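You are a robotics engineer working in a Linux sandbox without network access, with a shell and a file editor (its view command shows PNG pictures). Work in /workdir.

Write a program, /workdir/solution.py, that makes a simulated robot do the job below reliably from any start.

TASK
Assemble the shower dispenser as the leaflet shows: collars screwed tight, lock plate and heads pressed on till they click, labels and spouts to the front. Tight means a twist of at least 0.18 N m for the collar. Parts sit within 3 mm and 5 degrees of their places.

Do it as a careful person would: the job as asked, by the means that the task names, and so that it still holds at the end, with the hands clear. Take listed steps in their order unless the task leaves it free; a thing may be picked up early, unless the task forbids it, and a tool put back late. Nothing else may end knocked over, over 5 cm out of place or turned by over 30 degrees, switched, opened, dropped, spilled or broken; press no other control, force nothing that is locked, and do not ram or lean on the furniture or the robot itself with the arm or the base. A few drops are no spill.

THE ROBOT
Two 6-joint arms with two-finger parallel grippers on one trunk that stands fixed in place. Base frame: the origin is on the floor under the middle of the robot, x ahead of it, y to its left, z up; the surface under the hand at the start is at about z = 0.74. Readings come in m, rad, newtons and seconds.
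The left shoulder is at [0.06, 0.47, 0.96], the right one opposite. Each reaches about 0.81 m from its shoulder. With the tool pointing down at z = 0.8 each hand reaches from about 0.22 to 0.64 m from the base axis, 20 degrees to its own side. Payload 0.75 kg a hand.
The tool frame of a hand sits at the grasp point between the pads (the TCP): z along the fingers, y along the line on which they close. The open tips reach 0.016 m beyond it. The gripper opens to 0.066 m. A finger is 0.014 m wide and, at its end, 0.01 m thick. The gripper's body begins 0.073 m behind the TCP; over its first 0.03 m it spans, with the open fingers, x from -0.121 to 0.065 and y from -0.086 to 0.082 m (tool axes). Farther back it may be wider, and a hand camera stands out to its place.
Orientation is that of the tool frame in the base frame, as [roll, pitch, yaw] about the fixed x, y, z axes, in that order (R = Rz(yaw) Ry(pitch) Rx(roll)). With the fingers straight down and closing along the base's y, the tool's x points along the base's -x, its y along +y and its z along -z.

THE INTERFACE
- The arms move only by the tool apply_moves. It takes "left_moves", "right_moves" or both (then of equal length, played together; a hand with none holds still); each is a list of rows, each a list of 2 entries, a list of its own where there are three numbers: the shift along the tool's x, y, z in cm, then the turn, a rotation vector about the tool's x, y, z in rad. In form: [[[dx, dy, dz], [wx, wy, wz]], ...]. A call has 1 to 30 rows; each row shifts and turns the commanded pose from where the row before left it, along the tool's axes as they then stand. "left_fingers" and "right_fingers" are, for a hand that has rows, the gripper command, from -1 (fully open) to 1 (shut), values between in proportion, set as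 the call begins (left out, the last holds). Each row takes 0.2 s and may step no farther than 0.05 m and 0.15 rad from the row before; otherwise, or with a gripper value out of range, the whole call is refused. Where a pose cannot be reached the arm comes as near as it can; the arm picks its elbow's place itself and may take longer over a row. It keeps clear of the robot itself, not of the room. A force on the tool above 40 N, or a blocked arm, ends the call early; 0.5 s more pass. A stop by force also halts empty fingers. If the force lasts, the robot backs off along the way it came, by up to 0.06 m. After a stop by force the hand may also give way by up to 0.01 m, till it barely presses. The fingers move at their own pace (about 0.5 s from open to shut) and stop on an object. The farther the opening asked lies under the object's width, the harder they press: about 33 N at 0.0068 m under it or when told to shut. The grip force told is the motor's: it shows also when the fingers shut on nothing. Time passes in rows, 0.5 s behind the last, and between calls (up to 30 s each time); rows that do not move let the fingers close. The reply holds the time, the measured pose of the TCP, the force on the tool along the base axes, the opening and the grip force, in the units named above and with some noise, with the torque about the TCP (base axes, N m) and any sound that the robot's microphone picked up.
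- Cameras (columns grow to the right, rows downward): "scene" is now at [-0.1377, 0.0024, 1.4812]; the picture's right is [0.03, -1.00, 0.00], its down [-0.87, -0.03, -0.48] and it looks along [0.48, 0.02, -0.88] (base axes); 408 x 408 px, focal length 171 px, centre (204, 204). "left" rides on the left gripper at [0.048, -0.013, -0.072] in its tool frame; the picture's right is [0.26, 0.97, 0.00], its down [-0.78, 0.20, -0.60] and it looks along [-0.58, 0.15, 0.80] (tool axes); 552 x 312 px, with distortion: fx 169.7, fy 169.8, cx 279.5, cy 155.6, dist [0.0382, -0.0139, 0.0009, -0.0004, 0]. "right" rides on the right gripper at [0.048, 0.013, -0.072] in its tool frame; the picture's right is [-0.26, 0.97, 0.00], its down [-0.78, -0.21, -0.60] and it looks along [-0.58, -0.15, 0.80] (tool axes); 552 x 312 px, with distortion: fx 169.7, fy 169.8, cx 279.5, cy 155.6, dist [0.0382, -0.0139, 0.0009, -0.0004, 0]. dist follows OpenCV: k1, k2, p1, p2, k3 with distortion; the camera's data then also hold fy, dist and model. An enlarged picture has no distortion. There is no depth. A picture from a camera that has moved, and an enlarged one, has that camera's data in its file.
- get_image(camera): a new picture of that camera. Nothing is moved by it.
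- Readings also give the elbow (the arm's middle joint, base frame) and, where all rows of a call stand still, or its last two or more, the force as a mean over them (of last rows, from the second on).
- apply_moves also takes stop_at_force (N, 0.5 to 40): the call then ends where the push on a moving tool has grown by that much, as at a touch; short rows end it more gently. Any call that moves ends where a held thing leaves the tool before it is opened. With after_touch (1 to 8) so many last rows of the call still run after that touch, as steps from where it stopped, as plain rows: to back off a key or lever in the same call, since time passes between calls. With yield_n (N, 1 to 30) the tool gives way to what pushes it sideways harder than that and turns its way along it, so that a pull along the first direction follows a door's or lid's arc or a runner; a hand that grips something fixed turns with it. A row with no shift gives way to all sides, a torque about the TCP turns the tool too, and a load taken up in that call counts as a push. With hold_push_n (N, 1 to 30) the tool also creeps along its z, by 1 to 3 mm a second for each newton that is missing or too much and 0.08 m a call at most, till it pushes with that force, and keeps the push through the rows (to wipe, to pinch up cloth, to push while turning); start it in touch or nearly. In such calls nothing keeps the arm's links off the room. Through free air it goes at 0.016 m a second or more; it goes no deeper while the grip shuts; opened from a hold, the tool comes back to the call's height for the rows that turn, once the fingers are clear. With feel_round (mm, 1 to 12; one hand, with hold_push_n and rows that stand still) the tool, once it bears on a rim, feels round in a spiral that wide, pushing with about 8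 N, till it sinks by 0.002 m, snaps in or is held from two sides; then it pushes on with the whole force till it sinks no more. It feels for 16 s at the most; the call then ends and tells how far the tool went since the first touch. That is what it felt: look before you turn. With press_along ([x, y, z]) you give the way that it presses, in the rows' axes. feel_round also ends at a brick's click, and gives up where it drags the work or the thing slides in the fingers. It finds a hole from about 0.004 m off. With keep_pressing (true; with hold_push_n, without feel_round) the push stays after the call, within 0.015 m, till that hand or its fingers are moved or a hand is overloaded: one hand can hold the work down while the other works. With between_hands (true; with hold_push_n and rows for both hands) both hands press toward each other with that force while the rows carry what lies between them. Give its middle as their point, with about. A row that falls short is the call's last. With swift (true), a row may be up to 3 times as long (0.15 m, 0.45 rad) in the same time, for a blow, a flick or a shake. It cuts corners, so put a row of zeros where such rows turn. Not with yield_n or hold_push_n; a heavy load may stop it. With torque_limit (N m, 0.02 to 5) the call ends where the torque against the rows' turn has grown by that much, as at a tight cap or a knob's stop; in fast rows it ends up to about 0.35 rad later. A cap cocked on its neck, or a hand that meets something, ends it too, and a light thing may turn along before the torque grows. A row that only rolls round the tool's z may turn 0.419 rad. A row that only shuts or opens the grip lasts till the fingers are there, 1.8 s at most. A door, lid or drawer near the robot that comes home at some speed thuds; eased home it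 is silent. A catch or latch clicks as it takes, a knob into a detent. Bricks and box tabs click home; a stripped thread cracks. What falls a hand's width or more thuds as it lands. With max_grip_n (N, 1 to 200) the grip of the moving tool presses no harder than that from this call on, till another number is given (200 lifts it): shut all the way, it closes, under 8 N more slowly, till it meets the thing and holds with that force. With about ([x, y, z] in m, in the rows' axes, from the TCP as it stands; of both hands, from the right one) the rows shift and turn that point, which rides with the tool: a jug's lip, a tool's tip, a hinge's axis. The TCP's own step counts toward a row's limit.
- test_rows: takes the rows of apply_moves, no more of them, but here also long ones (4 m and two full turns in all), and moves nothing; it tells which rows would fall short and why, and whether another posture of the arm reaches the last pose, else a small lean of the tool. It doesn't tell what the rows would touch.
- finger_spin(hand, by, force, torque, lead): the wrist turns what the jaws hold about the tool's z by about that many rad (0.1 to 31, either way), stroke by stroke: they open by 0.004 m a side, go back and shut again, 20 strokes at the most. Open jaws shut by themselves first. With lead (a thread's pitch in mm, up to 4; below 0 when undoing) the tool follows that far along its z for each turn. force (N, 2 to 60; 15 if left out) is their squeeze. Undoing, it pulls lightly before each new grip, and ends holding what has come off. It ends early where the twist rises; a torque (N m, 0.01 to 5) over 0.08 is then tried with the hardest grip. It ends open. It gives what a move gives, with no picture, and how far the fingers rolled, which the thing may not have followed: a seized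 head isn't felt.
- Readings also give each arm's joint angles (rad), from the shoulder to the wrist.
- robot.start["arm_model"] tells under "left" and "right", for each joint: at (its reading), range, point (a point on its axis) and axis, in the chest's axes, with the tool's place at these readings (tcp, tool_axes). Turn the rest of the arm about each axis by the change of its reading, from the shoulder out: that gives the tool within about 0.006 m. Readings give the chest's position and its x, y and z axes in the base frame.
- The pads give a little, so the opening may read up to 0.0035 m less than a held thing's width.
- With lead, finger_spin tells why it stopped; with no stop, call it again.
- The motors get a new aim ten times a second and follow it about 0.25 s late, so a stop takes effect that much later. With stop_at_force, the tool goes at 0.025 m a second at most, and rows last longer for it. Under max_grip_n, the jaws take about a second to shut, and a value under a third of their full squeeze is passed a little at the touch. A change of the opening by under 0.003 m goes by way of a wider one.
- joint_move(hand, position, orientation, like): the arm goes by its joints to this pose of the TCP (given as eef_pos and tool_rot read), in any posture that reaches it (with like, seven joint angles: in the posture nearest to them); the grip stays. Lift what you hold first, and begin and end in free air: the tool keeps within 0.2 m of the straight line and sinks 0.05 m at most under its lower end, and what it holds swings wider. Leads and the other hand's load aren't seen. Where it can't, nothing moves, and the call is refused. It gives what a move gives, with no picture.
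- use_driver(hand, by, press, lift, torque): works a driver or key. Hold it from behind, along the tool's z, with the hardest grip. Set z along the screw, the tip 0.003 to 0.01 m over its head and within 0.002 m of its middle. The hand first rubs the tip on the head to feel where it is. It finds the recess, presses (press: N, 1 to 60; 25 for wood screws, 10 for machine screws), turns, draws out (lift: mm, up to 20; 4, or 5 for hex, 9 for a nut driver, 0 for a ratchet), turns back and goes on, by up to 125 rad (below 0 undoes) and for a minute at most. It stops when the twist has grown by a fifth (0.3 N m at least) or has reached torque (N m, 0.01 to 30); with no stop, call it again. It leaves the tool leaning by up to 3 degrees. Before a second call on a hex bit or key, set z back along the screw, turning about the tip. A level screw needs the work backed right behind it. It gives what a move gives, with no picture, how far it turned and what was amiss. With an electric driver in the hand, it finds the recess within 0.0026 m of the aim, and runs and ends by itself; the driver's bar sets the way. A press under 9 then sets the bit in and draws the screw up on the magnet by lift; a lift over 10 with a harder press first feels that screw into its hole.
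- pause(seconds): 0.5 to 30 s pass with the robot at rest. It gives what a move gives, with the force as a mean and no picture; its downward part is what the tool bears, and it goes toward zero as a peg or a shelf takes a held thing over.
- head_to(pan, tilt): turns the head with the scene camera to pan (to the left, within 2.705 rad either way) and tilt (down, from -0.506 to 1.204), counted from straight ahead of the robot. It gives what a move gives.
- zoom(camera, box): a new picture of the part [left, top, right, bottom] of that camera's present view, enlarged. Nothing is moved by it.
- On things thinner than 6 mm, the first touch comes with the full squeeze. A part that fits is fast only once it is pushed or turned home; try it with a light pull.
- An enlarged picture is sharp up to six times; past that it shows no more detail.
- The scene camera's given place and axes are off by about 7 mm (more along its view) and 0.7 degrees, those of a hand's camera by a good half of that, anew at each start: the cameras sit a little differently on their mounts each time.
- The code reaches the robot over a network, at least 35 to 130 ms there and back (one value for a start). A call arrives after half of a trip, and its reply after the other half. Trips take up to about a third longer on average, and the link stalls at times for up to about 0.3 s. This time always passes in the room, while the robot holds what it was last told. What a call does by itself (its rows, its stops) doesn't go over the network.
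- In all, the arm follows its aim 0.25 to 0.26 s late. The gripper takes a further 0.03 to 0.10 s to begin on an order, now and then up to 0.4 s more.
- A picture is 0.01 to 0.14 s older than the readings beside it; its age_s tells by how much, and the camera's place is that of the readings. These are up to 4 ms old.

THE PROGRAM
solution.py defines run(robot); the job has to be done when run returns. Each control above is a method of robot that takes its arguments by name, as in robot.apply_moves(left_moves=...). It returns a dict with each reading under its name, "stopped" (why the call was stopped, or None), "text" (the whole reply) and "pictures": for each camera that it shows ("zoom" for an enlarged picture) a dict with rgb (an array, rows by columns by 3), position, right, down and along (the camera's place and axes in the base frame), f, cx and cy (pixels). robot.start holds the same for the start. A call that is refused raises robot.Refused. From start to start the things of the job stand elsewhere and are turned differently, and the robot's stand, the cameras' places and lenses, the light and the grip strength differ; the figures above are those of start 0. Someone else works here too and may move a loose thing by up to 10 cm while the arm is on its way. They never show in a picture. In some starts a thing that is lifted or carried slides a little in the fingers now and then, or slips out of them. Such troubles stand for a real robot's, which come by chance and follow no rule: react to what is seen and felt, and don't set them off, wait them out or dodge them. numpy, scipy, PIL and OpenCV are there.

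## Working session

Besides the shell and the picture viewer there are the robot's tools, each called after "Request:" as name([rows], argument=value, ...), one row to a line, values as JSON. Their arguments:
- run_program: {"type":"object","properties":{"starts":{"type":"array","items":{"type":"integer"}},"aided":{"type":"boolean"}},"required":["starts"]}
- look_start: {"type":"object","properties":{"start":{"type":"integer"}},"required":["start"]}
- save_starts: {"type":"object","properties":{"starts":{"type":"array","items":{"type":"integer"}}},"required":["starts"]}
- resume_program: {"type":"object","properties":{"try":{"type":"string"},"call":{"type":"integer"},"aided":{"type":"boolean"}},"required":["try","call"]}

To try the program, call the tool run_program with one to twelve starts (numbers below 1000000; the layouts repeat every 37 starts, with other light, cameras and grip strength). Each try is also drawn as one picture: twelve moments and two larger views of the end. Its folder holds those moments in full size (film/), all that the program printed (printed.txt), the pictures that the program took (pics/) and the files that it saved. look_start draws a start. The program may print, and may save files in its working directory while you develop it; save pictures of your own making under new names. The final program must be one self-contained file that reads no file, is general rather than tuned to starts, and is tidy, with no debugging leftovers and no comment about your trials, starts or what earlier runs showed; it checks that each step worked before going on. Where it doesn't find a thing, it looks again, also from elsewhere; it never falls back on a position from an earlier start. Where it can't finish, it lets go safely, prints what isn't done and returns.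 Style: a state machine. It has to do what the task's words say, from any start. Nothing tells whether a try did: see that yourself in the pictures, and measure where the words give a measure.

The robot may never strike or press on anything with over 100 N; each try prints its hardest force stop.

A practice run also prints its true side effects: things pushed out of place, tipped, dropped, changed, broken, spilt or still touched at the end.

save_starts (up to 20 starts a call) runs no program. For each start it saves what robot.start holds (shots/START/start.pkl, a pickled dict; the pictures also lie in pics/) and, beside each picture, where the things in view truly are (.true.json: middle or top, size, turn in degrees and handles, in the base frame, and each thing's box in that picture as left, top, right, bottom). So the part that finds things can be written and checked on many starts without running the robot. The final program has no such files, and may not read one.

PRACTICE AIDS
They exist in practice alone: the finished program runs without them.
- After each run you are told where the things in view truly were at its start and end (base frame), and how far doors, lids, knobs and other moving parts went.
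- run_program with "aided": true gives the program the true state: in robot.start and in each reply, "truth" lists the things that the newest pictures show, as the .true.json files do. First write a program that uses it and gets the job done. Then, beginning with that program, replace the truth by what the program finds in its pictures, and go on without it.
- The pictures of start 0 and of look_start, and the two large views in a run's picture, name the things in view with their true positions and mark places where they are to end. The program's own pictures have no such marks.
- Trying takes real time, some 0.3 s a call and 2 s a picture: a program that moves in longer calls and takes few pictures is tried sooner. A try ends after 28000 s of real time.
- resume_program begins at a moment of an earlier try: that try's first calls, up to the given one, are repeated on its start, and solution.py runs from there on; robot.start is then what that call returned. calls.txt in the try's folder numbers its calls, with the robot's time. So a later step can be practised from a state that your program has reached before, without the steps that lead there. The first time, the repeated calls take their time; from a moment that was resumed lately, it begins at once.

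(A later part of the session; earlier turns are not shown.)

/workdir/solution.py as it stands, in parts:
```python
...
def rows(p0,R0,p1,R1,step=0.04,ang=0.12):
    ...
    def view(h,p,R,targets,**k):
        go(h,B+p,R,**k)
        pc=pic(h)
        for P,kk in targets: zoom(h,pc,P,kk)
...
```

View /workdir/v/a.png

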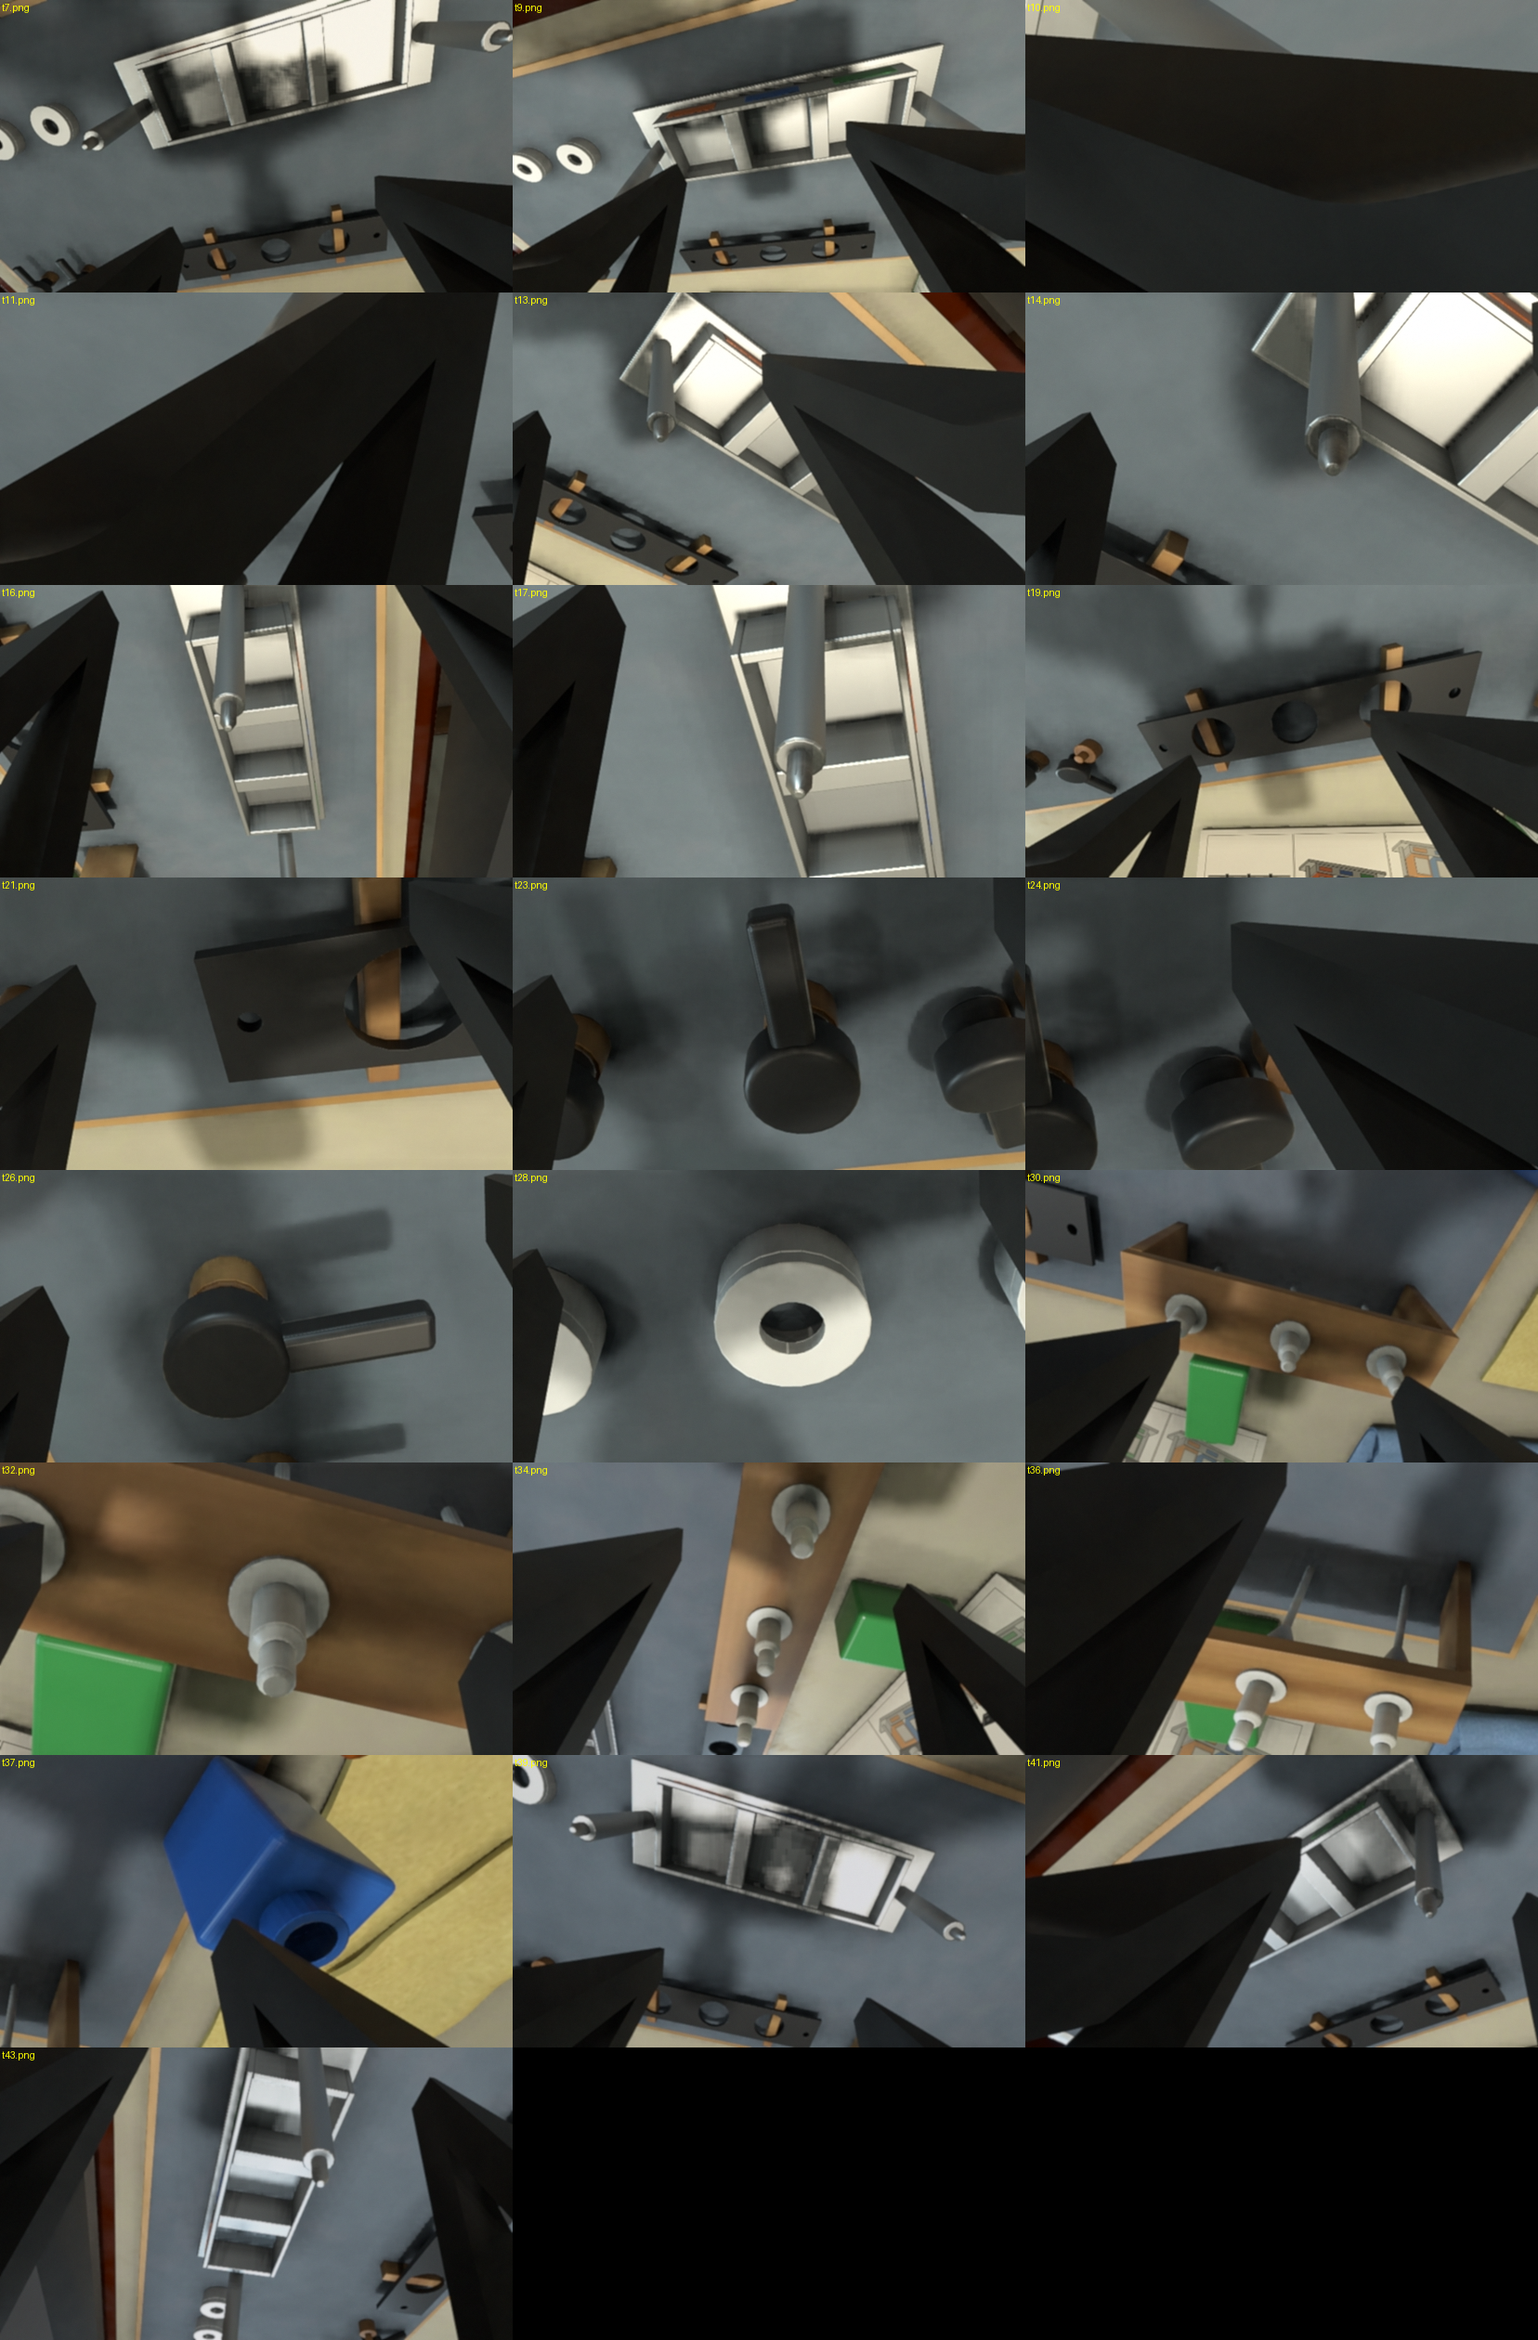

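```bash
mkdir -p /workdir/src; cd /workdir; cat > src/a_geom.py <<'E'
import numpy as np
import cv2
from scipy.spatial import ConvexHull
from scipy.spatial.transform import Rotation

# ---------------------------------------------------------------- rigid motions (4 x 4 matrices; m, rad)

MM = 0.001
DEG = np.pi / 180
X, Y, Z = np.eye(3)


def vec(*values):
    return np.array(values, float)


def unit(v):
    return v / np.maximum(np.linalg.norm(v, axis=-1, keepdims=True), 1e-12)


def turn(rotvec):
    return Rotation.from_rotvec(rotvec).as_matrix()


def rotvec(R):
    return Rotation.from_matrix(R).as_rotvec()


def frame(R=None, p=(0, 0, 0)):
    T = np.eye(4)
    T[:3, 3] = p
    if R is not None:
        T[:3, :3] = R
    return T


def shift(x=0.0, y=0.0, z=0.0):
    return frame(p=(x, y, z))


def spin(axis, angle):
    return frame(turn(np.asarray(axis) * angle))


def inv(T):
    return frame(T[:3, :3].T, -T[:3, :3].T @ T[:3, 3])


def carry(T, points):
    return np.asarray(points) @ T[:3, :3].T + T[:3, 3]


def nudge(step):
    """The motion of a six-vector: shift, then rotation vector."""
    return frame(turn(step[3:]), step[:3])


def gap(A, B):
    """The six-vector that leads from pose A to pose B, in A's axes."""
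    D = inv(A) @ B
    return np.r_[D[:3, 3], rotvec(D[:3, :3])]


def wrap(angle, period=2 * np.pi):
    return (angle + period / 2) % period - period / 2


def heading(T):
    return np.arctan2(T[1, 0], T[0, 0])


def lean(T):
    return np.arccos(np.clip(T[2, 2], -1, 1))


# ---------------------------------------------------------------- shapes: sampled edges and convex solids


class Shape:
    """A rigid thing, given in mm. Each edge sample has a point, a tangent, the normals of the two faces that
    meet there, a rounding radius, a side (for the flanks of round parts) and the number of its edge."""

    def __init__(self, pitch=2.0):
        self.pitch = pitch
        self.rows = []
        self.solids = []
        self.table = None

    def add(self, P, T, N1, N2, radius=0.0, side=0):
        n = len(P)
        cols = [np.broadcast_to(c, (n, 3)) for c in (P * MM, T, N1, N2)]
        cols += [np.broadcast_to(c, (n,))[:, None] for c in (radius * MM, side, len(self.rows))]
        self.rows.append(np.hstack(cols))
        self.table = None

    def line(self, a, b, n1=Z, n2=Z, radius=0.0, side=0, pitch=None):
        a, b = np.asarray(a, float), np.asarray(b, float)
        n = max(2, int(np.linalg.norm(b - a) / (pitch or self.pitch) + 0.37))
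        s = (np.arange(n) + 0.5) / n
        if np.ndim(radius):
            radius = radius[0] + s * (radius[1] - radius[0])
        self.add(a + s[:, None] * (b - a), unit(b - a), n1, n2, radius, side)

    def ring(self, x, y, z, r, up=1, out=1, radius=0.0):
        n = max(16, int(2 * np.pi * r / self.pitch + 0.37))
        a = 2 * np.pi * (np.arange(n) + 0.5) / n
        radial = np.c_[np.cos(a), np.sin(a), np.zeros(n)]
        P = vec(x, y, z - up * radius) + (r - out * radius) * radial
        self.add(P, np.cross(Z, radial), up * Z, out * radial, radius)

    def solid(self, points):
        points = np.asarray(points, float) * MM
        planes = np.unique(np.round(ConvexHull(points).equations, 7), axis=0)
        self.solids.append((points, planes))

    def box(self, lo, hi, radius=0.0, edges='tbv', pitch=None):
        """Edges: t on top, b at the bottom, v upright."""
        ends = np.array([lo, hi], float)
        core = ends + [[radius], [-radius]]
        for k in range(3):
            i, j = (k + 1) % 3, (k + 2) % 3
            for si in (0, 1):
                for sj in (0, 1):
                    a, b = core.copy()
                    a[i] = b[i] = core[si, i]
                    a[j] = b[j] = core[sj, j]
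                    kind = 'v' if k == 2 else 't' if a[2] == core[1, 2] else 'b'
                    if kind in edges:
                        self.line(a, b, np.eye(3)[i] * (2 * si - 1), np.eye(3)[j] * (2 * sj - 1), radius, pitch=pitch)
        ends += [[0.35 * radius], [-0.35 * radius]]
        self.solid([[ends[i, 0], ends[j, 1], ends[k, 2]] for i in (0, 1) for j in (0, 1) for k in (0, 1)])

    def drum(self, x, y, r, z0, z1, radius=0.0, edges='tbv', top=None):
        """An upright cylinder, or a cone where the top radius is given."""
        top = r if top is None else top
        if 't' in edges:
            self.ring(x, y, z1, top, 1, radius=radius)
        if 'b' in edges:
            self.ring(x, y, z0, r, -1, radius=radius)
        if 'v' in edges:
            for side in (1, -1):
                self.line((x, y, z0 + radius), (x, y, z1 - radius), radius=(r, top), side=side)
        a = np.arange(12) * np.pi / 6
        cut = 0.35 * radius
        self.solid([[x + (q - cut) * np.cos(t), y + (q - cut) * np.sin(t), z]
                    for q, z in ((r, z0 + cut), (top, z1 - cut)) for t in a])

    def outline(self, eye, keep=None):
        """Points and tangents of the edges that face an eye, and which samples those are."""
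        if self.table is None:
            self.table = np.vstack(self.rows)
        t = self.table if keep is None else self.table[keep]
        P, T, N1, N2, radius, side = t[:, :3], t[:, 3:6], t[:, 6:9], t[:, 9:12], t[:, 12], t[:, 13]
        sight = eye - P
        across = sight - T * np.sum(sight * T, 1, keepdims=True)
        far = np.linalg.norm(across, axis=1) + 1e-9
        normal = np.cross(T, across / far[:, None])
        sign = np.where(side != 0, side, np.sign(np.sum(normal * (N1 + N2), 1)))
        s = np.clip(radius / far, 0, 1)
        P = P + radius[:, None] * ((sign * np.sqrt(1 - s * s))[:, None] * normal + (s / far)[:, None] * across)
        a, b = np.sum(N1 * sight, 1) - radius, np.sum(N2 * sight, 1) - radius
        seen = np.where(side != 0, s < 0.9, np.where(radius > 0, a * b < 0, (a > 0) | (b > 0)))
        if keep is not None:
            return P, T, keep
        return P[seen], T[seen], np.flatnonzero(seen)

    def hides(self, eye, P, grow=-0.3 * MM):
        """Which points lie behind this shape's solids, seen from the eye."""
        hidden = np.zeros(len(P), bool)
        ray = P - eye
        for _, planes in self.solids:
            height = planes[:, :3] @ eye + planes[:, 3] - grow
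            rate = ray @ planes[:, :3].T
            rate[np.abs(rate) < 1e-12] = 1e-12
            at = -height / rate
            enter = np.where(rate < 0, at, 0).max(1, initial=0)
            leave = np.where(rate > 0, at, 1).min(1, initial=1)
            hidden |= enter < leave
        return hidden

    def depth(self, P):
        """How far each point lies outside the solids (below zero: inside)."""
        return np.min([(P @ planes[:, :3].T + planes[:, 3]).max(1) for _, planes in self.solids], axis=0)

    def corners(self):
        return np.vstack([points for points, _ in self.solids])
E
cat > src/b_view.py <<'E'
# ---------------------------------------------------------------- pictures and the fitting of shapes to them


class View:
    """One picture with its lens. Points are given in the camera's axes (right, down, along)."""

    def __init__(self, picture):
        self.rgb = np.ascontiguousarray(picture['rgb'], np.uint8)
        self.h, self.w = self.rgb.shape[:2]
        self.f = vec(picture['f'], picture.get('fy', picture['f']))
        self.c = vec(picture['cx'], picture['cy']) - 0.5
        self.dist = np.asarray(picture.get('dist', np.zeros(5)), float)
        axes = np.array([picture['right'], picture['down'], picture['along']], float).T
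        self.told = frame(Rotation.from_matrix(axes).as_matrix(), picture['position'])
        self.tone = cv2.GaussianBlur(np.log(self.rgb.astype(np.float32) + 25), (0, 0), 0.7)

    def pixels(self, P):
        q = P[..., :2] / np.maximum(P[..., 2:], 1e-3)
        if self.dist.any():
            k1, k2, p1, p2, k3 = self.dist
            x, y = q[..., 0], q[..., 1]
            r2 = np.minimum(x * x + y * y, 4.0)
            k = 1 + r2 * (k1 + r2 * (k2 + r2 * k3))
            q = np.stack([x * k + 2 * p1 * x * y + p2 * (r2 + 2 * x * x),
                          y * k + p1 * (r2 + 2 * y * y) + 2 * p2 * x * y], -1)
        return q * self.f + self.c

    def rays(self, uv):
        K = np.array([[self.f[0], 0, self.c[0]], [0, self.f[1], self.c[1]], [0, 0, 1]])
        q = cv2.undistortPoints(np.asarray(uv, float).reshape(-1, 1, 2), K, self.dist).reshape(-1, 2)
        return unit(np.c_[q, np.ones(len(q))])

    def shows(self, P, border=3):
        uv = self.pixels(P)
        inside = (uv > border).all(-1) & (uv < vec(self.w, self.h) - 1 - border).all(-1)
        return inside & (P[..., 2] > 0.01) & (np.linalg.norm(P[..., :2], axis=-1) < 1.9 * P[..., 2])

    @staticmethod
    def sample(image, uv):
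        flat = np.asarray(uv, np.float32).reshape(-1, 2)
        padded = np.resize(flat, (-(-len(flat) // 512) * 512, 2)).reshape(-1, 512, 2)
        out = cv2.remap(image, padded, None, cv2.INTER_LINEAR, borderMode=cv2.BORDER_REPLICATE)
        return out.reshape(-1, *image.shape[2:])[:len(flat)].reshape(*np.shape(uv)[:-1], *image.shape[2:])

    def normals(self, P, T):
        along = unit(self.pixels(P + 0.2 * MM * T) - self.pixels(P))
        return np.stack([-along[..., 1], along[..., 0]], -1)

    def find_edges(self, uv, normal, reach):
        """Looks along each normal for the likeliest edge: how far off it is (px) and how clear (0 to 1)."""
        n = int(np.ceil(reach)) + 2
        steps = np.arange(-n, n + 1.0)
        along = np.stack([normal[:, 1], -normal[:, 0]], 1)
        at = (uv[:, None, None] + steps[None, :, None, None] * normal[:, None, None]
              + vec(-1.5, 0, 1.5)[None, None, :, None] * along[:, None, None])
        profile = self.sample(self.tone, at).mean(2)
        slope = np.linalg.norm(profile[:, 2:] - profile[:, :-2], axis=2) / 2
        left, mid, right = slope[:, :-2], slope[:, 1:-1], slope[:, 2:]
        place = steps[2:-2] + np.clip((left - right) / (2 * np.minimum(left - 2 * mid + right, -1e-9)), -0.5, 0.5)
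        clear = mid ** 2 / (mid ** 2 + 0.04 ** 2)
        merit = np.where((mid >= left) & (mid > right), clear * mid ** 0.3 * np.exp(-(place / reach) ** 2), 0)
        k = np.arange(len(uv)), merit.argmax(1)
        return place[k], np.where(merit[k] > 0, clear[k], 0)


def visible_edges(view, pose, shape, blockers=(), most=500):
    """The samples of a shape at this pose (in the camera's axes) that neither it nor a blocker hides."""
    eye = inv(pose)[:3, 3]
    P, T, index = shape.outline(eye)
    Q = carry(pose, P)
    ok = np.flatnonzero(view.shows(Q) & (np.abs(np.sum(unit(P - eye) * T, 1)) < 0.985))
    if len(ok) > 2 * most:
        ok = ok[np.linspace(0, len(ok) - 1, 2 * most).astype(int)]
    ok = ok[~shape.hides(eye, P[ok])]
    for other, at, grow in blockers:
        back = inv(at)
        ok = ok[~other.hides(back[:3, 3], carry(back, Q[ok]), grow)]
    return index[ok]
E
cat > dims.py <<'E'
# parametrised models for measuring
exec(open('/workdir/src/a_geom.py').read()); exec(open('/workdir/src/b_view.py').read())
D=dict(base_h=5.,wx=28.,wy=91.,wh=26.,ix=25.7,iy=25.7,pitch=62.,post_y=108.,post_r=6.,post_h=103.,pin_r=2.8,pin_h=108.,pin_t=1.5,
 mat=4.,bx0=-85.,bx1=225.,by=390.,rx=25.,ry=100.,rt=8.,rh=94.,rcx=170.,rcy=240.,leg=8.,
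 sy=65.,sw=4.,sx=30.,sh=14.,hole_r=17.,small_r=3.2,px=23.,py=119.,
 fl_r=11.5,fl_h=2.,up_r=5.5,up_h=20.,st_r=3.5,top=32.,body_r=6.5,body_l=30.,cone_l=40.,tube_r=2.,
 col_r=15.,col_h=16.,col_i=6.2,
 cap_r=12.5,cap_0=10.,cap_1=21.,cap_f=1.5,hub_r=8.,sp_w=4.,sp_0=13.,sp_1=20.,sp_l=40.5,sp_f=1.5,peg_r=8.,peg_h=12.,peg_x=160.,
 b_w=25.,b_h=94.,b_f=3.,n_r=12.,n_i=8.,n_h=106.)
def board(d):
    s=Shape(3.0); g=lambda k:d[k]
    s.box((-35,-120,0),(35,120,g('base_h')),edges='t')
    s.box((-g('wx'),-g('wy'),g('base_h')),(g('wx'),g('wy'),g('wh')),edges='tv')
    for k in(-1,0,1):
        y=k*g('pitch')
        for sg in(-1,1):
            s.line((sg*g('ix'),y-g('iy'),g('wh')),(sg*g('ix'),y+g('iy'),g('wh')))
            s.line((-g('ix'),y+sg*g('iy'),g('wh')),(g('ix'),y+sg*g('iy'),g('wh')))
    for sg in(-1,1):
        s.drum(0,sg*g('post_y'),g('post_r'),g('base_h'),g('post_h'),edges='tv')
        s.drum(0,sg*g('post_y'),g('pin_r'),g('post_h'),g('pin_h'),edges='v')
        s.drum(0,sg*g('post_y'),g('pin_r'),g('pin_h'),112,top=g('pin_t'),edges='tv')
        s.box((165-g('sx'),-30+sg*g('sy')-g('sw'),0),(165+g('sx'),-30+sg*g('sy')+g('sw'),g('sh')),edges='tv')
        a,b=sorted([g('rcy')+sg*g('ry'),g('rcy')+sg*(g('ry')-g('leg'))])
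        s.box((g('rcx')-g('rx'),a,0),(g('rcx')+g('rx'),b,g('rh')-g('rt')),edges='v')
    s.box((g('rcx')-g('rx'),g('rcy')-g('ry'),g('rh')-g('rt')),(g('rcx')+g('rx'),g('rcy')+g('ry'),g('rh')),edges='tb')
    m=g('mat'); c=[(g('bx0')+m,-g('by')+m,0),(g('bx1')-m,-g('by')+m,0),(g('bx1')-m,g('by')-m,0),(g('bx0')+m,g('by')-m,0)]
    for i in range(4): s.line(c[i],c[(i+1)%4],pitch=6)
    for y in(-215,-275,-335): s.drum(g('peg_x'),y,g('peg_r'),0,g('peg_h'),edges='tv')
    return s
def plate(d):
    s=Shape(2.5); g=lambda k:d[k]
    s.box((-g('px'),-g('py'),0),(g('px'),g('py'),5))
    for k in(-1,0,1): s.ring(0,k*g('pitch'),5,g('hole_r'),out=-1)
    for k in(-1,1): s.ring(0,k*g('post_y'),5,g('small_r'),out=-1)
    return s
def pump(d):
    s=Shape(1.5); g=lambda k:d[k]
    s.drum(0,0,g('fl_r'),0,g('fl_h'),edges='tb'); s.drum(0,0,g('up_r'),g('fl_h'),g('up_h'),edges='tv'); s.drum(0,0,g('st_r'),g('up_h'),g('top'),edges='tv',radius=0.7)
    s.drum(0,0,g('body_r'),-g('body_l'),0,edges='v'); s.drum(0,0,g('tube_r'),-g('cone_l'),-g('body_l'),top=g('body_r'),edges='v'); s.drum(0,0,g('tube_r'),-88,-g('cone_l'),edges='v')
    return s
def collar(d):
    s=Shape(1.5); g=lambda k:d[k]
    s.drum(0,0,g('col_r'),0,g('col_h')); s.ring(0,0,g('col_h'),g('col_i'),out=-1); return s
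def head(d):
    s=Shape(1.5); g=lambda k:d[k]
    s.drum(0,0,g('cap_r'),g('cap_0'),g('cap_1'),radius=g('cap_f')); s.drum(0,0,g('hub_r'),0,g('cap_0'),edges='bv')
    s.box((-g('sp_l'),-g('sp_w'),g('sp_0')),(-10,g('sp_w'),g('sp_1')),radius=g('sp_f')); return s
def bottle(d):
    s=Shape(2.5); g=lambda k:d[k]
    s.box((-g('b_w'),-g('b_w'),0),(g('b_w'),g('b_w'),g('b_h')),radius=g('b_f'))
    s.drum(0,0,g('n_r'),g('b_h'),g('n_h'),edges='tv'); s.ring(0,0,g('n_h'),g('n_i'),out=-1); return s
MAKERS=dict(board=board,plate=plate,pump=pump,collar=collar,head=head,bottle=bottle)
def things(B,truth):
    O=shift(B[0],B[1],0.75)
    out=[('board',O),('plate',O@shift(.165,-.03,.014))]+[('pump',O@shift(.17,y,.094)) for y in(.18,.24,.30)]
    for t in truth:
        c=np.array(t['centre'])
        if t['name']=='collar' and t['yaw']==-90: out.append(('collar',shift(c[0],c[1],.75)))
        if t['name']=='pump head' and t['yaw']==-90 and c[2]>.77: out.append(('head',shift(B[0]+.16,c[1],.762)))
        if 'bottle' in t['name'] and t['tilt']==0: out.append(('bottle',shift(c[0],c[1],c[2]-.053)@spin(Z,t['yaw']*DEG)))
    return out
def draw(view,items,scale=2,blockers=()):
    im=cv2.resize(view.rgb,None,fx=scale,fy=scale,interpolation=cv2.INTER_CUBIC)
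    for k,(shape,pose) in enumerate(items):
        idx=visible_edges(view,pose,shape,[(s,p,-0.3*MM) for j,(s,p) in enumerate(items) if j!=k]+list(blockers),most=3000)
        if not len(idx): continue
        P,T,_=shape.outline(inv(pose)[:3,3],idx)
        for u,v in (view.pixels(carry(pose,P))+0.5)*scale-0.5: cv2.circle(im,(int(round(u*16)),int(round(v*16))),14,(255,0,0),-1,cv2.LINE_AA,4)
    return im
def grid(ims,cols,name):
    from PIL import Image
    h=max(i.shape[0] for i in ims);w=max(i.shape[1] for i in ims)
    M=np.zeros((h*(-(-len(ims)//cols)),w*cols,3),np.uint8)
    for k,i in enumerate(ims): M[k//cols*h:k//cols*h+i.shape[0],k%cols*w:k%cols*w+i.shape[1]]=i
    Image.fromarray(M).save(name)
E
cat > t1.py <<'E'
from dims import *
import pickle
d=pickle.load(open('runs/006_start0/log.pkl','rb'))
S={k:m(D) for k,m in MAKERS.items()}
th=things(d['B'],d['start']['truth'])
ims=[]
for i in (1,2,6,12,29,38):
    v=View(d['log'][i]['pic'])
    ims.append(draw(v,[(S[n],inv(v.told)@T) for n,T in th],scale=1.4))
grid(ims,2,'v/a.png')
E
python3 t1.py
```

```text
(no output)
```

View /workdir/v/a.png

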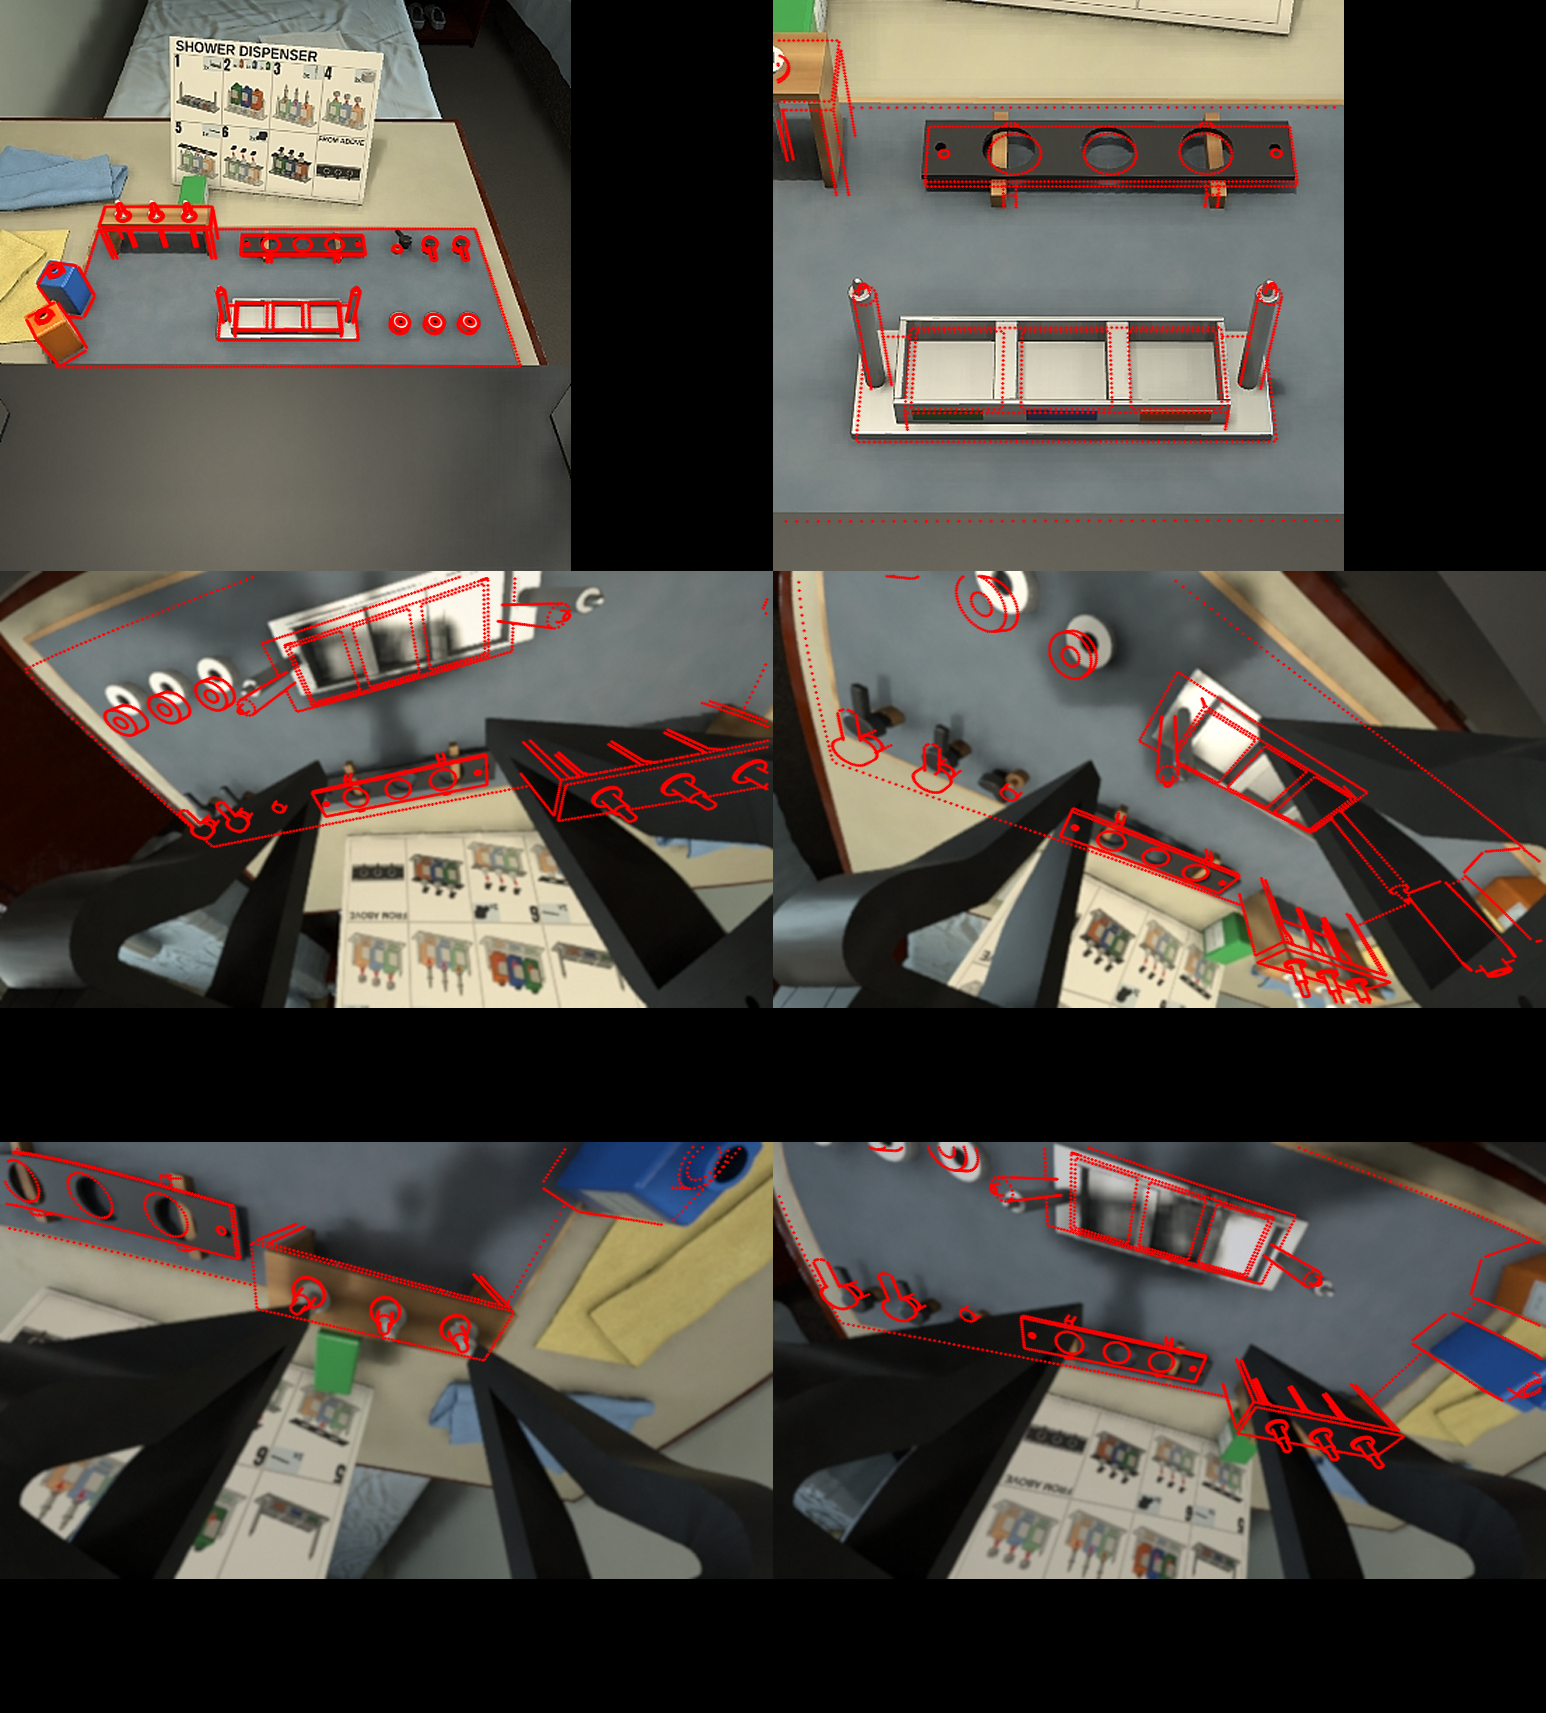

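```bash
cd /workdir; cat > bundle.py <<'E'
from dims import *
import pickle,sys,json,os
def tensor(view,blur):
    gx=cv2.Sobel(view.tone,cv2.CV_32F,1,0,scale=1/8);gy=cv2.Sobel(view.tone,cv2.CV_32F,0,1,scale=1/8)
    a,b,c=(gx*gx).sum(2),(gx*gy).sum(2),(gy*gy).sum(2)
    k=1/(a+c+0.05**2)
    return cv2.GaussianBlur(np.dstack([(a-c)*k,2*b*k]),(0,0),blur)
logs=[pickle.load(open(f'runs/006_start{s}/log.pkl','rb')) for s in(0,20)]
masks={}
for h in('left','right'):
    ims=np.array([l['pic']['rgb'].max(2) for d in logs for l in d['log'] if l['cam']==h and l['kind']=='full'])
    m=(np.percentile(ims,92,axis=0)<85).astype(np.uint8); m=cv2.morphologyEx(m,cv2.MORPH_OPEN,np.ones((5,5))); m[:95]=0
    masks[h]=cv2.dilate(m,np.ones((7,7))).astype(np.float32)
groups=[]
for di,d in enumerate(logs):
    th=things(d['B'],d['start']['truth']); G={}
    for i,l in enumerate(d['log']):
        g=G.setdefault(l['group'],dict(views=[],th=th,cam=l['cam'],read=l['read'],id=(di,i),B=d['B'])); g['views'].append(View(l['pic']))
    groups+=G.values()
def vis(g,v,S,most=400):
    items=[(S[n],inv(g['C'])@T) for n,T in g['th']]; out=[]
    for k,(s,p) in enumerate(items):
        idx=visible_edges(v,p,s,[(a,b,0.5*MM) for j,(a,b) in enumerate(items) if j!=k and (j==0 or np.linalg.norm(b[:3,3]-p[:3,3])<.2 or k==0 and g['th'][j][0] in('bottle','plate'))],most)
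        if len(idx) and g['cam']!='scene':
            P,_,_=s.outline(inv(p)[:3,3],idx)
            idx=idx[View.sample(masks[g['cam']],g['views'][0].pixels(carry(p,P)))<0.1]
        out.append(idx)
    return out
if __name__=='__main__':
    if os.path.exists('D.json'): D.update(json.load(open('D.json')))
    S={k:m(D) for k,m in MAKERS.items()}
    if os.path.exists('C.pkl'):
        for g,C in zip(groups,pickle.load(open('C.pkl','rb'))): g['C']=C
    else:
      for g in groups:
        v=g['views'][0] if g['cam']!='scene' else g['views'][1]; g['C']=v.told.copy()
        piv=shift(*g['read'][g['cam']+'_eef_pos']) if g['cam']!='scene' else shift(*v.told[:3,3])
        rng=np.random.default_rng(0)
        for blur,ang,tr in((4,3,4),(2.5,1.2,3),(1.5,.6,2),(1.0,.3,1)):
            if g['cam']=='scene': ang/=4
            idx=vis(g,v,S,100); Ps=[];Ts=[]
            for (n,T),ix in zip(g['th'],idx):
                if len(ix):
                    P,t,_=S[n].outline(carry(inv(T),g['C'][:3,3]),ix); Ps.append(carry(T,P)); Ts.append(t@T[:3,:3].T)
            P=np.vstack(Ps);T=np.vstack(Ts); Ci=inv(g['C']); n=v.normals(carry(Ci,P),T@Ci[:3,:3].T); n2=np.c_[n[:,0]**2-n[:,1]**2,2*n[:,0]*n[:,1]]
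            tn=tensor(v,blur)
            Cs=[g['C']]+[piv@nudge(np.r_[rng.normal(size=3)*tr*MM,rng.normal(size=3)*ang*DEG])@inv(piv)@g['C'] for _ in range(1500)]
            sc=(View.sample(tn,v.pixels(np.array([carry(inv(C),P) for C in Cs])))*n2).sum(2).mean(1)
            g['C']=Cs[sc.argmax()]
        print(g['id'],round(sc.max(),2),end='; ')
    keys=[k for k in D if k not in('px','py','top','col_h','n_h','b_w','cap_1','rh','peg_x','bx0','bx1','by')]
    for it,reach in enumerate(eval(sys.argv[1])):
        free=keys if it>=int(sys.argv[2]) else []
        S={k:m(D) for k,m in MAKERS.items()}
        Sp={}
        for k in free:
            d2=dict(D);d2[k]+=1e-3
            Sp[k]={}
            for n,m in MAKERS.items():
                s=m(d2); s.table=np.vstack(s.rows); t0=np.vstack(S[n].rows)
                if s.table.shape==t0.shape and np.abs(s.table-t0).max()>0: Sp[k][n]=s
        N=len(free)+6*len(groups); H=np.zeros((N,N));b=np.zeros(N); rs=[]
        for gi,g in enumerate(groups):
            rg=[]
            for v in g['views']:
                if g['cam']=='scene' and v.f[0]<200: continue
                for (n,T),ix in zip(g['th'],vis(g,v,S)):
                    if len(ix)<2: continue
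                    pose=inv(g['C'])@T; eye=inv(pose)[:3,3]
                    P,t,_=S[n].outline(eye,ix); Q=carry(pose,P); uv=v.pixels(Q); nr=v.normals(Q,t@pose[:3,:3].T)
                    rc=reach*(v.f[0]/170)**.5 if g['cam']!='scene' else reach
                    off,cl=v.find_edges(uv,nr,rc); w=cl/(1+(off/(rc/4))**2)**2*(0.1 if n=='bottle' else 1)
                    dQ=np.stack([((v.pixels(Q+1e-6*e)-uv)*nr).sum(1)/1e-6 for e in np.eye(3)],1)
                    J=np.zeros((len(ix),len(free)+6)); J[:,-6:]=-np.c_[dQ,np.cross(Q,dQ)]
                    for ki,k in enumerate(free):
                        if n in Sp[k]: J[:,ki]=((carry(pose,Sp[k][n].outline(eye,ix)[0])-Q)*dQ).sum(1)/1e-3
                    ii=np.r_[np.arange(len(free)),len(free)+6*gi+np.arange(6)]
                    H[np.ix_(ii,ii)]+=J.T@(J*w[:,None]); b[ii]+=J.T@(w*off); rg.append(np.abs(off[cl>.5]))
            rs.append(np.median(np.concatenate(rg)))
        H+=np.diag(np.r_[np.full(len(free),2.),np.tile([1e5]*3+[1e3]*3,len(groups))])
        x=np.linalg.solve(H,b)*(1.3 if it>2 else 1)
        for k,dx in zip(free,x): D[k]+=dx
        for gi,g in enumerate(groups): g['C']=g['C']@nudge(x[len(free)+6*gi:][:6])
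        print(it,reach,np.round(np.mean(rs),3))
    print(np.round(rs,2)); print({k:round(float(v),2) for k,v in D.items()})
    json.dump(D,open('D.json','w')); pickle.dump([g['C'] for g in groups],open('C.pkl','wb'))
    for g in groups:
        told=g['views'][0].told; E=g['C']@inv(told)
        tcp=np.array(g['read'][g['cam']+'_eef_pos']) if g['cam']!='scene' else told[:3,3]
        print(g['id'],g['cam'],np.round(tcp,3),'dp',np.round((carry(E,tcp)-tcp)*1000,1),'rot',np.round(rotvec(E[:3,:3])/DEG,2))
E
rm -f D.json C.pkl; time python3 bundle.py "[5,4,4,4,4,3,3,3,3,2,2,2]" 2
```

```text
(0, 0) 0.54; (0, 6) 0.56; (0, 8) 0.58; (0, 12) 0.55; (0, 15) 0.54; (0, 18) 0.54; (0, 20) 0.59; (0, 22) 0.54; (0, 25) 0.52; (0, 27) 0.5; (0, 29) 0.54; (0, 31) 0.54; (0, 33) 0.37; (0, 35) 0.52; (0, 38) 0.58; (0, 40) 0.39; (0, 42) 0.38; (1, 0) 0.49; (1, 6) 0.65; (1, 8) 0.5; (1, 12) 0.48; (1, 15) 0.57; (1, 18) 0.54; (1, 20) 0.58; (1, 22) 0.65; (1, 25) 0.36; (1, 27) 0.34; (1, 29) 0.54; (1, 31) 0.55; (1, 33) 0.51; (1, 35) 0.56; (1, 38) 0.51; (1, 40) 0.5; (1, 42) 0.45; 0 5 0.959
1 4 0.825
2 4 0.793
3 4 0.643
4 4 0.53
5 3 0.468
6 3 0.451
7 3 0.439
8 3 0.431
9 2 0.393
10 2 0.384
11 2 0.379
[0.19 0.37 0.37 0.41 0.78 0.32 0.26 0.44 0.32 0.39 0.32 0.32 0.45 0.38
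 0.49 0.55 0.56 0.22 0.43 0.52 0.44 0.46 0.4  0.33 0.18 0.35 0.29 0.25
 0.25 0.39 0.31 0.36 0.38 0.41]
{'base_h': 6.4, 'wx': 28.23, 'wy': 90.96, 'wh': 27.35, 'ix': 26.43, 'iy': 26.1, 'pitch': 64.07, 'post_y': 108.07, 'post_r': 5.86, 'post_h': 101.08, 'pin_r': 2.82, 'pin_h': 108.0, 'pin_t': 1.15, 'mat': 5.97, 'bx0': -85.0, 'bx1': 225.0, 'by': 390.0, 'rx': 24.95, 'ry': 99.41, 'rt': 7.25, 'rh': 94.0, 'rcx': 170.01, 'rcy': 240.25, 'leg': 5.03, 'sy': 64.73, 'sw': 0.3, 'sx': 29.0, 'sh': 13.71, 'hole_r': 16.97, 'small_r': 3.09, 'px': 23.0, 'py': 119.0, 'fl_r': 11.58, 'fl_h': 2.28, 'up_r': 5.98, 'up_h': 19.34, 'st_r': 3.73, 'top': 32.0, 'body_r': 5.05, 'body_l': 30.0, 'cone_l': 39.99, 'tube_r': 2.55, 'col_r': 16.04, 'col_h': 16.0, 'col_i': 5.64, 'cap_r': 12.08, 'cap_0': 9.61, 'cap_1': 21.0, 'cap_f': 1.23, 'hub_r': 7.56, 'sp_w': 4.03, 'sp_0': 12.95, 'sp_1': 19.89, 'sp_l': 39.37, 'sp_f': 1.03, 'peg_r': 8.51, 'peg_h': 12.33, 'peg_x': 160.0, 'b_w': 25.0, 'b_h': 92.66, 'b_f': 4.86, 'n_r': 11.87, 'n_i': 8.06, 'n_h': 106.0}
(0, 0) scene [-0.126 -0.     1.494] dp [ 2.9 -2.7 -4. ] rot [-0.14  0.23  0.25]
(0, 6) right [ 0.314 -0.01   0.961] dp [ 4.3 -5.5 -4.2] rot [-2.6  -1.93  1.56]
(0, 8) right [ 0.255 -0.012  0.889] dp [ 4.3 -6.  -4.1] rot [-2.3  -2.09  2.44]
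(0, 12) right [ 0.274 -0.131  0.894] dp [ 8.1 -3.9 -3.5] rot [-2.6  -1.61  2.96]
(0, 15) right [ 0.276 -0.17   0.886] dp [10.3  0.5  0.8] rot [-2.91 -0.44  3.06]
(0, 18) right [ 0.424 -0.04   0.881] dp [ 2.1 -5.8 -4.5] rot [-2.89 -1.69  1.84]
(0, 20) right [ 0.424 -0.141  0.811] dp [ 2.7 -5.8 -4.4] rot [-2.82 -0.92  3.04]
(0, 22) right [ 0.415 -0.282  0.816] dp [ 2.7 -4.6 -4.1] rot [-3.29 -0.04  3.13]
(0, 25) right [ 0.444 -0.367  0.811] dp [ 4.9  1.8 -4.5] rot [-2.58 -0.43  3.64]
(0, 27) right [ 0.257 -0.265  0.801] dp [ 3.1 -5.  -4.1] rot [-2.33 -0.57  3.93]
(0, 29) left [0.432 0.228 0.95 ] dp [-2.6 -3.3 -6. ] rot [-1.09 -1.06 -0.46]
(0, 31) left [0.445 0.225 0.906] dp [-2.5 -3.5 -6.5] rot [-1.1  -1.11 -0.54]
(0, 33) left [0.464 0.287 0.903] dp [-1.4  0.1 -6.2] rot [-0.17 -0.53 -0.49]
(0, 35) left [0.316 0.289 0.919] dp [-2.5 -3.9 -6.3] rot [-1.1  -1.14 -0.46]
(0, 38) left [ 0.315 -0.01   0.961] dp [-5.2 -4.5 -5.8] rot [-1.68 -0.61 -0.39]
(0, 40) left [0.275 0.109 0.894] dp [-4.1 -4.2 -4.2] rot [-1.41  0.16 -0.42]
(0, 42) left [0.274 0.149 0.887] dp [-3.5 -2.5 -5.8] rot [-1.08 -0.31 -0.58]
(1, 0) scene [-0.126  0.     1.494] dp [  4.6  -3.7 -13. ] rot [-0.07 -0.2   0.84]
(1, 6) right [ 0.396 -0.017  0.983] dp [ 0.2  0.2 -1.3] rot [ 0.44  1.18 -0.7 ]
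(1, 8) right [ 0.338 -0.015  0.906] dp [ 0.3  0.6 -0.4] rot [ 0.61  1.34 -0.99]
(1, 12) right [ 0.36  -0.135  0.914] dp [-1.2  0.2 -1.4] rot [ 0.4   1.12 -1.02]
(1, 15) right [ 0.357 -0.175  0.905] dp [-2.  -1.4 -1.6] rot [ 0.37  0.98 -1.13]
(1, 18) right [ 0.485 -0.062  0.905] dp [-0.5  1.4 -2.5] rot [ 0.36  1.05 -0.96]
(1, 20) right [ 0.507 -0.164  0.828] dp [-0.8  2.5 -3. ] rot [ 0.26  0.87 -1.21]
(1, 22) right [ 0.527 -0.31   0.83 ] dp [-0.5  2.3 -3.5] rot [ 0.57  0.8  -1.15]
(1, 25) right [ 0.576 -0.378  0.828] dp [-2.1  0.1 -4. ] rot [ 0.52  0.31 -1.14]
(1, 27) right [ 0.368 -0.322  0.817] dp [-1.1  2.4 -2.8] rot [ 0.21  0.56 -1.33]
(1, 29) left [0.535 0.329 0.949] dp [ 1.6 -2.2 -1.6] rot [-1.28  1.11  4.58]
(1, 31) left [0.547 0.327 0.904] dp [ 1.7 -1.9 -1.6] rot [-1.27  1.17  4.78]
(1, 33) left [0.563 0.389 0.909] dp [-3.6 -0.8 -2.1] rot [-1.3   0.89  4.69]
(1, 35) left [0.416 0.388 0.916] dp [ 1.5 -2.8 -2. ] rot [-1.14  0.95  5.09]
(1, 38) left [0.414 0.09  0.96 ] dp [ 1.5 -0.9 -1.3] rot [-0.54  1.59  4.46]
(1, 40) left [0.374 0.208 0.894] dp [-1.9 -1.6 -1.2] rot [-0.58  1.4   5.05]
(1, 42) left [0.374 0.249 0.885] dp [-4.2  0.2 -1.2] rot [-0.69  1.29  5.13]
real	2m29.019s
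user	3m9.148s
sys	0m6.528s
```

```bash
cd /workdir; cat > t2.py <<'E'
from bundle import *
D.update(json.load(open('D.json')))
S={k:m(D) for k,m in MAKERS.items()}
for g,C in zip(groups,pickle.load(open('C.pkl','rb'))): g['C']=C
ims=[]
for gi,vi in eval(sys.argv[1]):
    g=groups[gi]; v=g['views'][vi]
    ims.append(draw(v,[(S[n],inv(g['C'])@T) for n,T in g['th']],scale=1.4))
grid(ims,2,'v/a.png')
E
python3 t2.py "[(3,2),(4,2),(6,1),(8,1),(11,1),(13,1),(13,2),(9,1)]"
```

```text
(no output)
```

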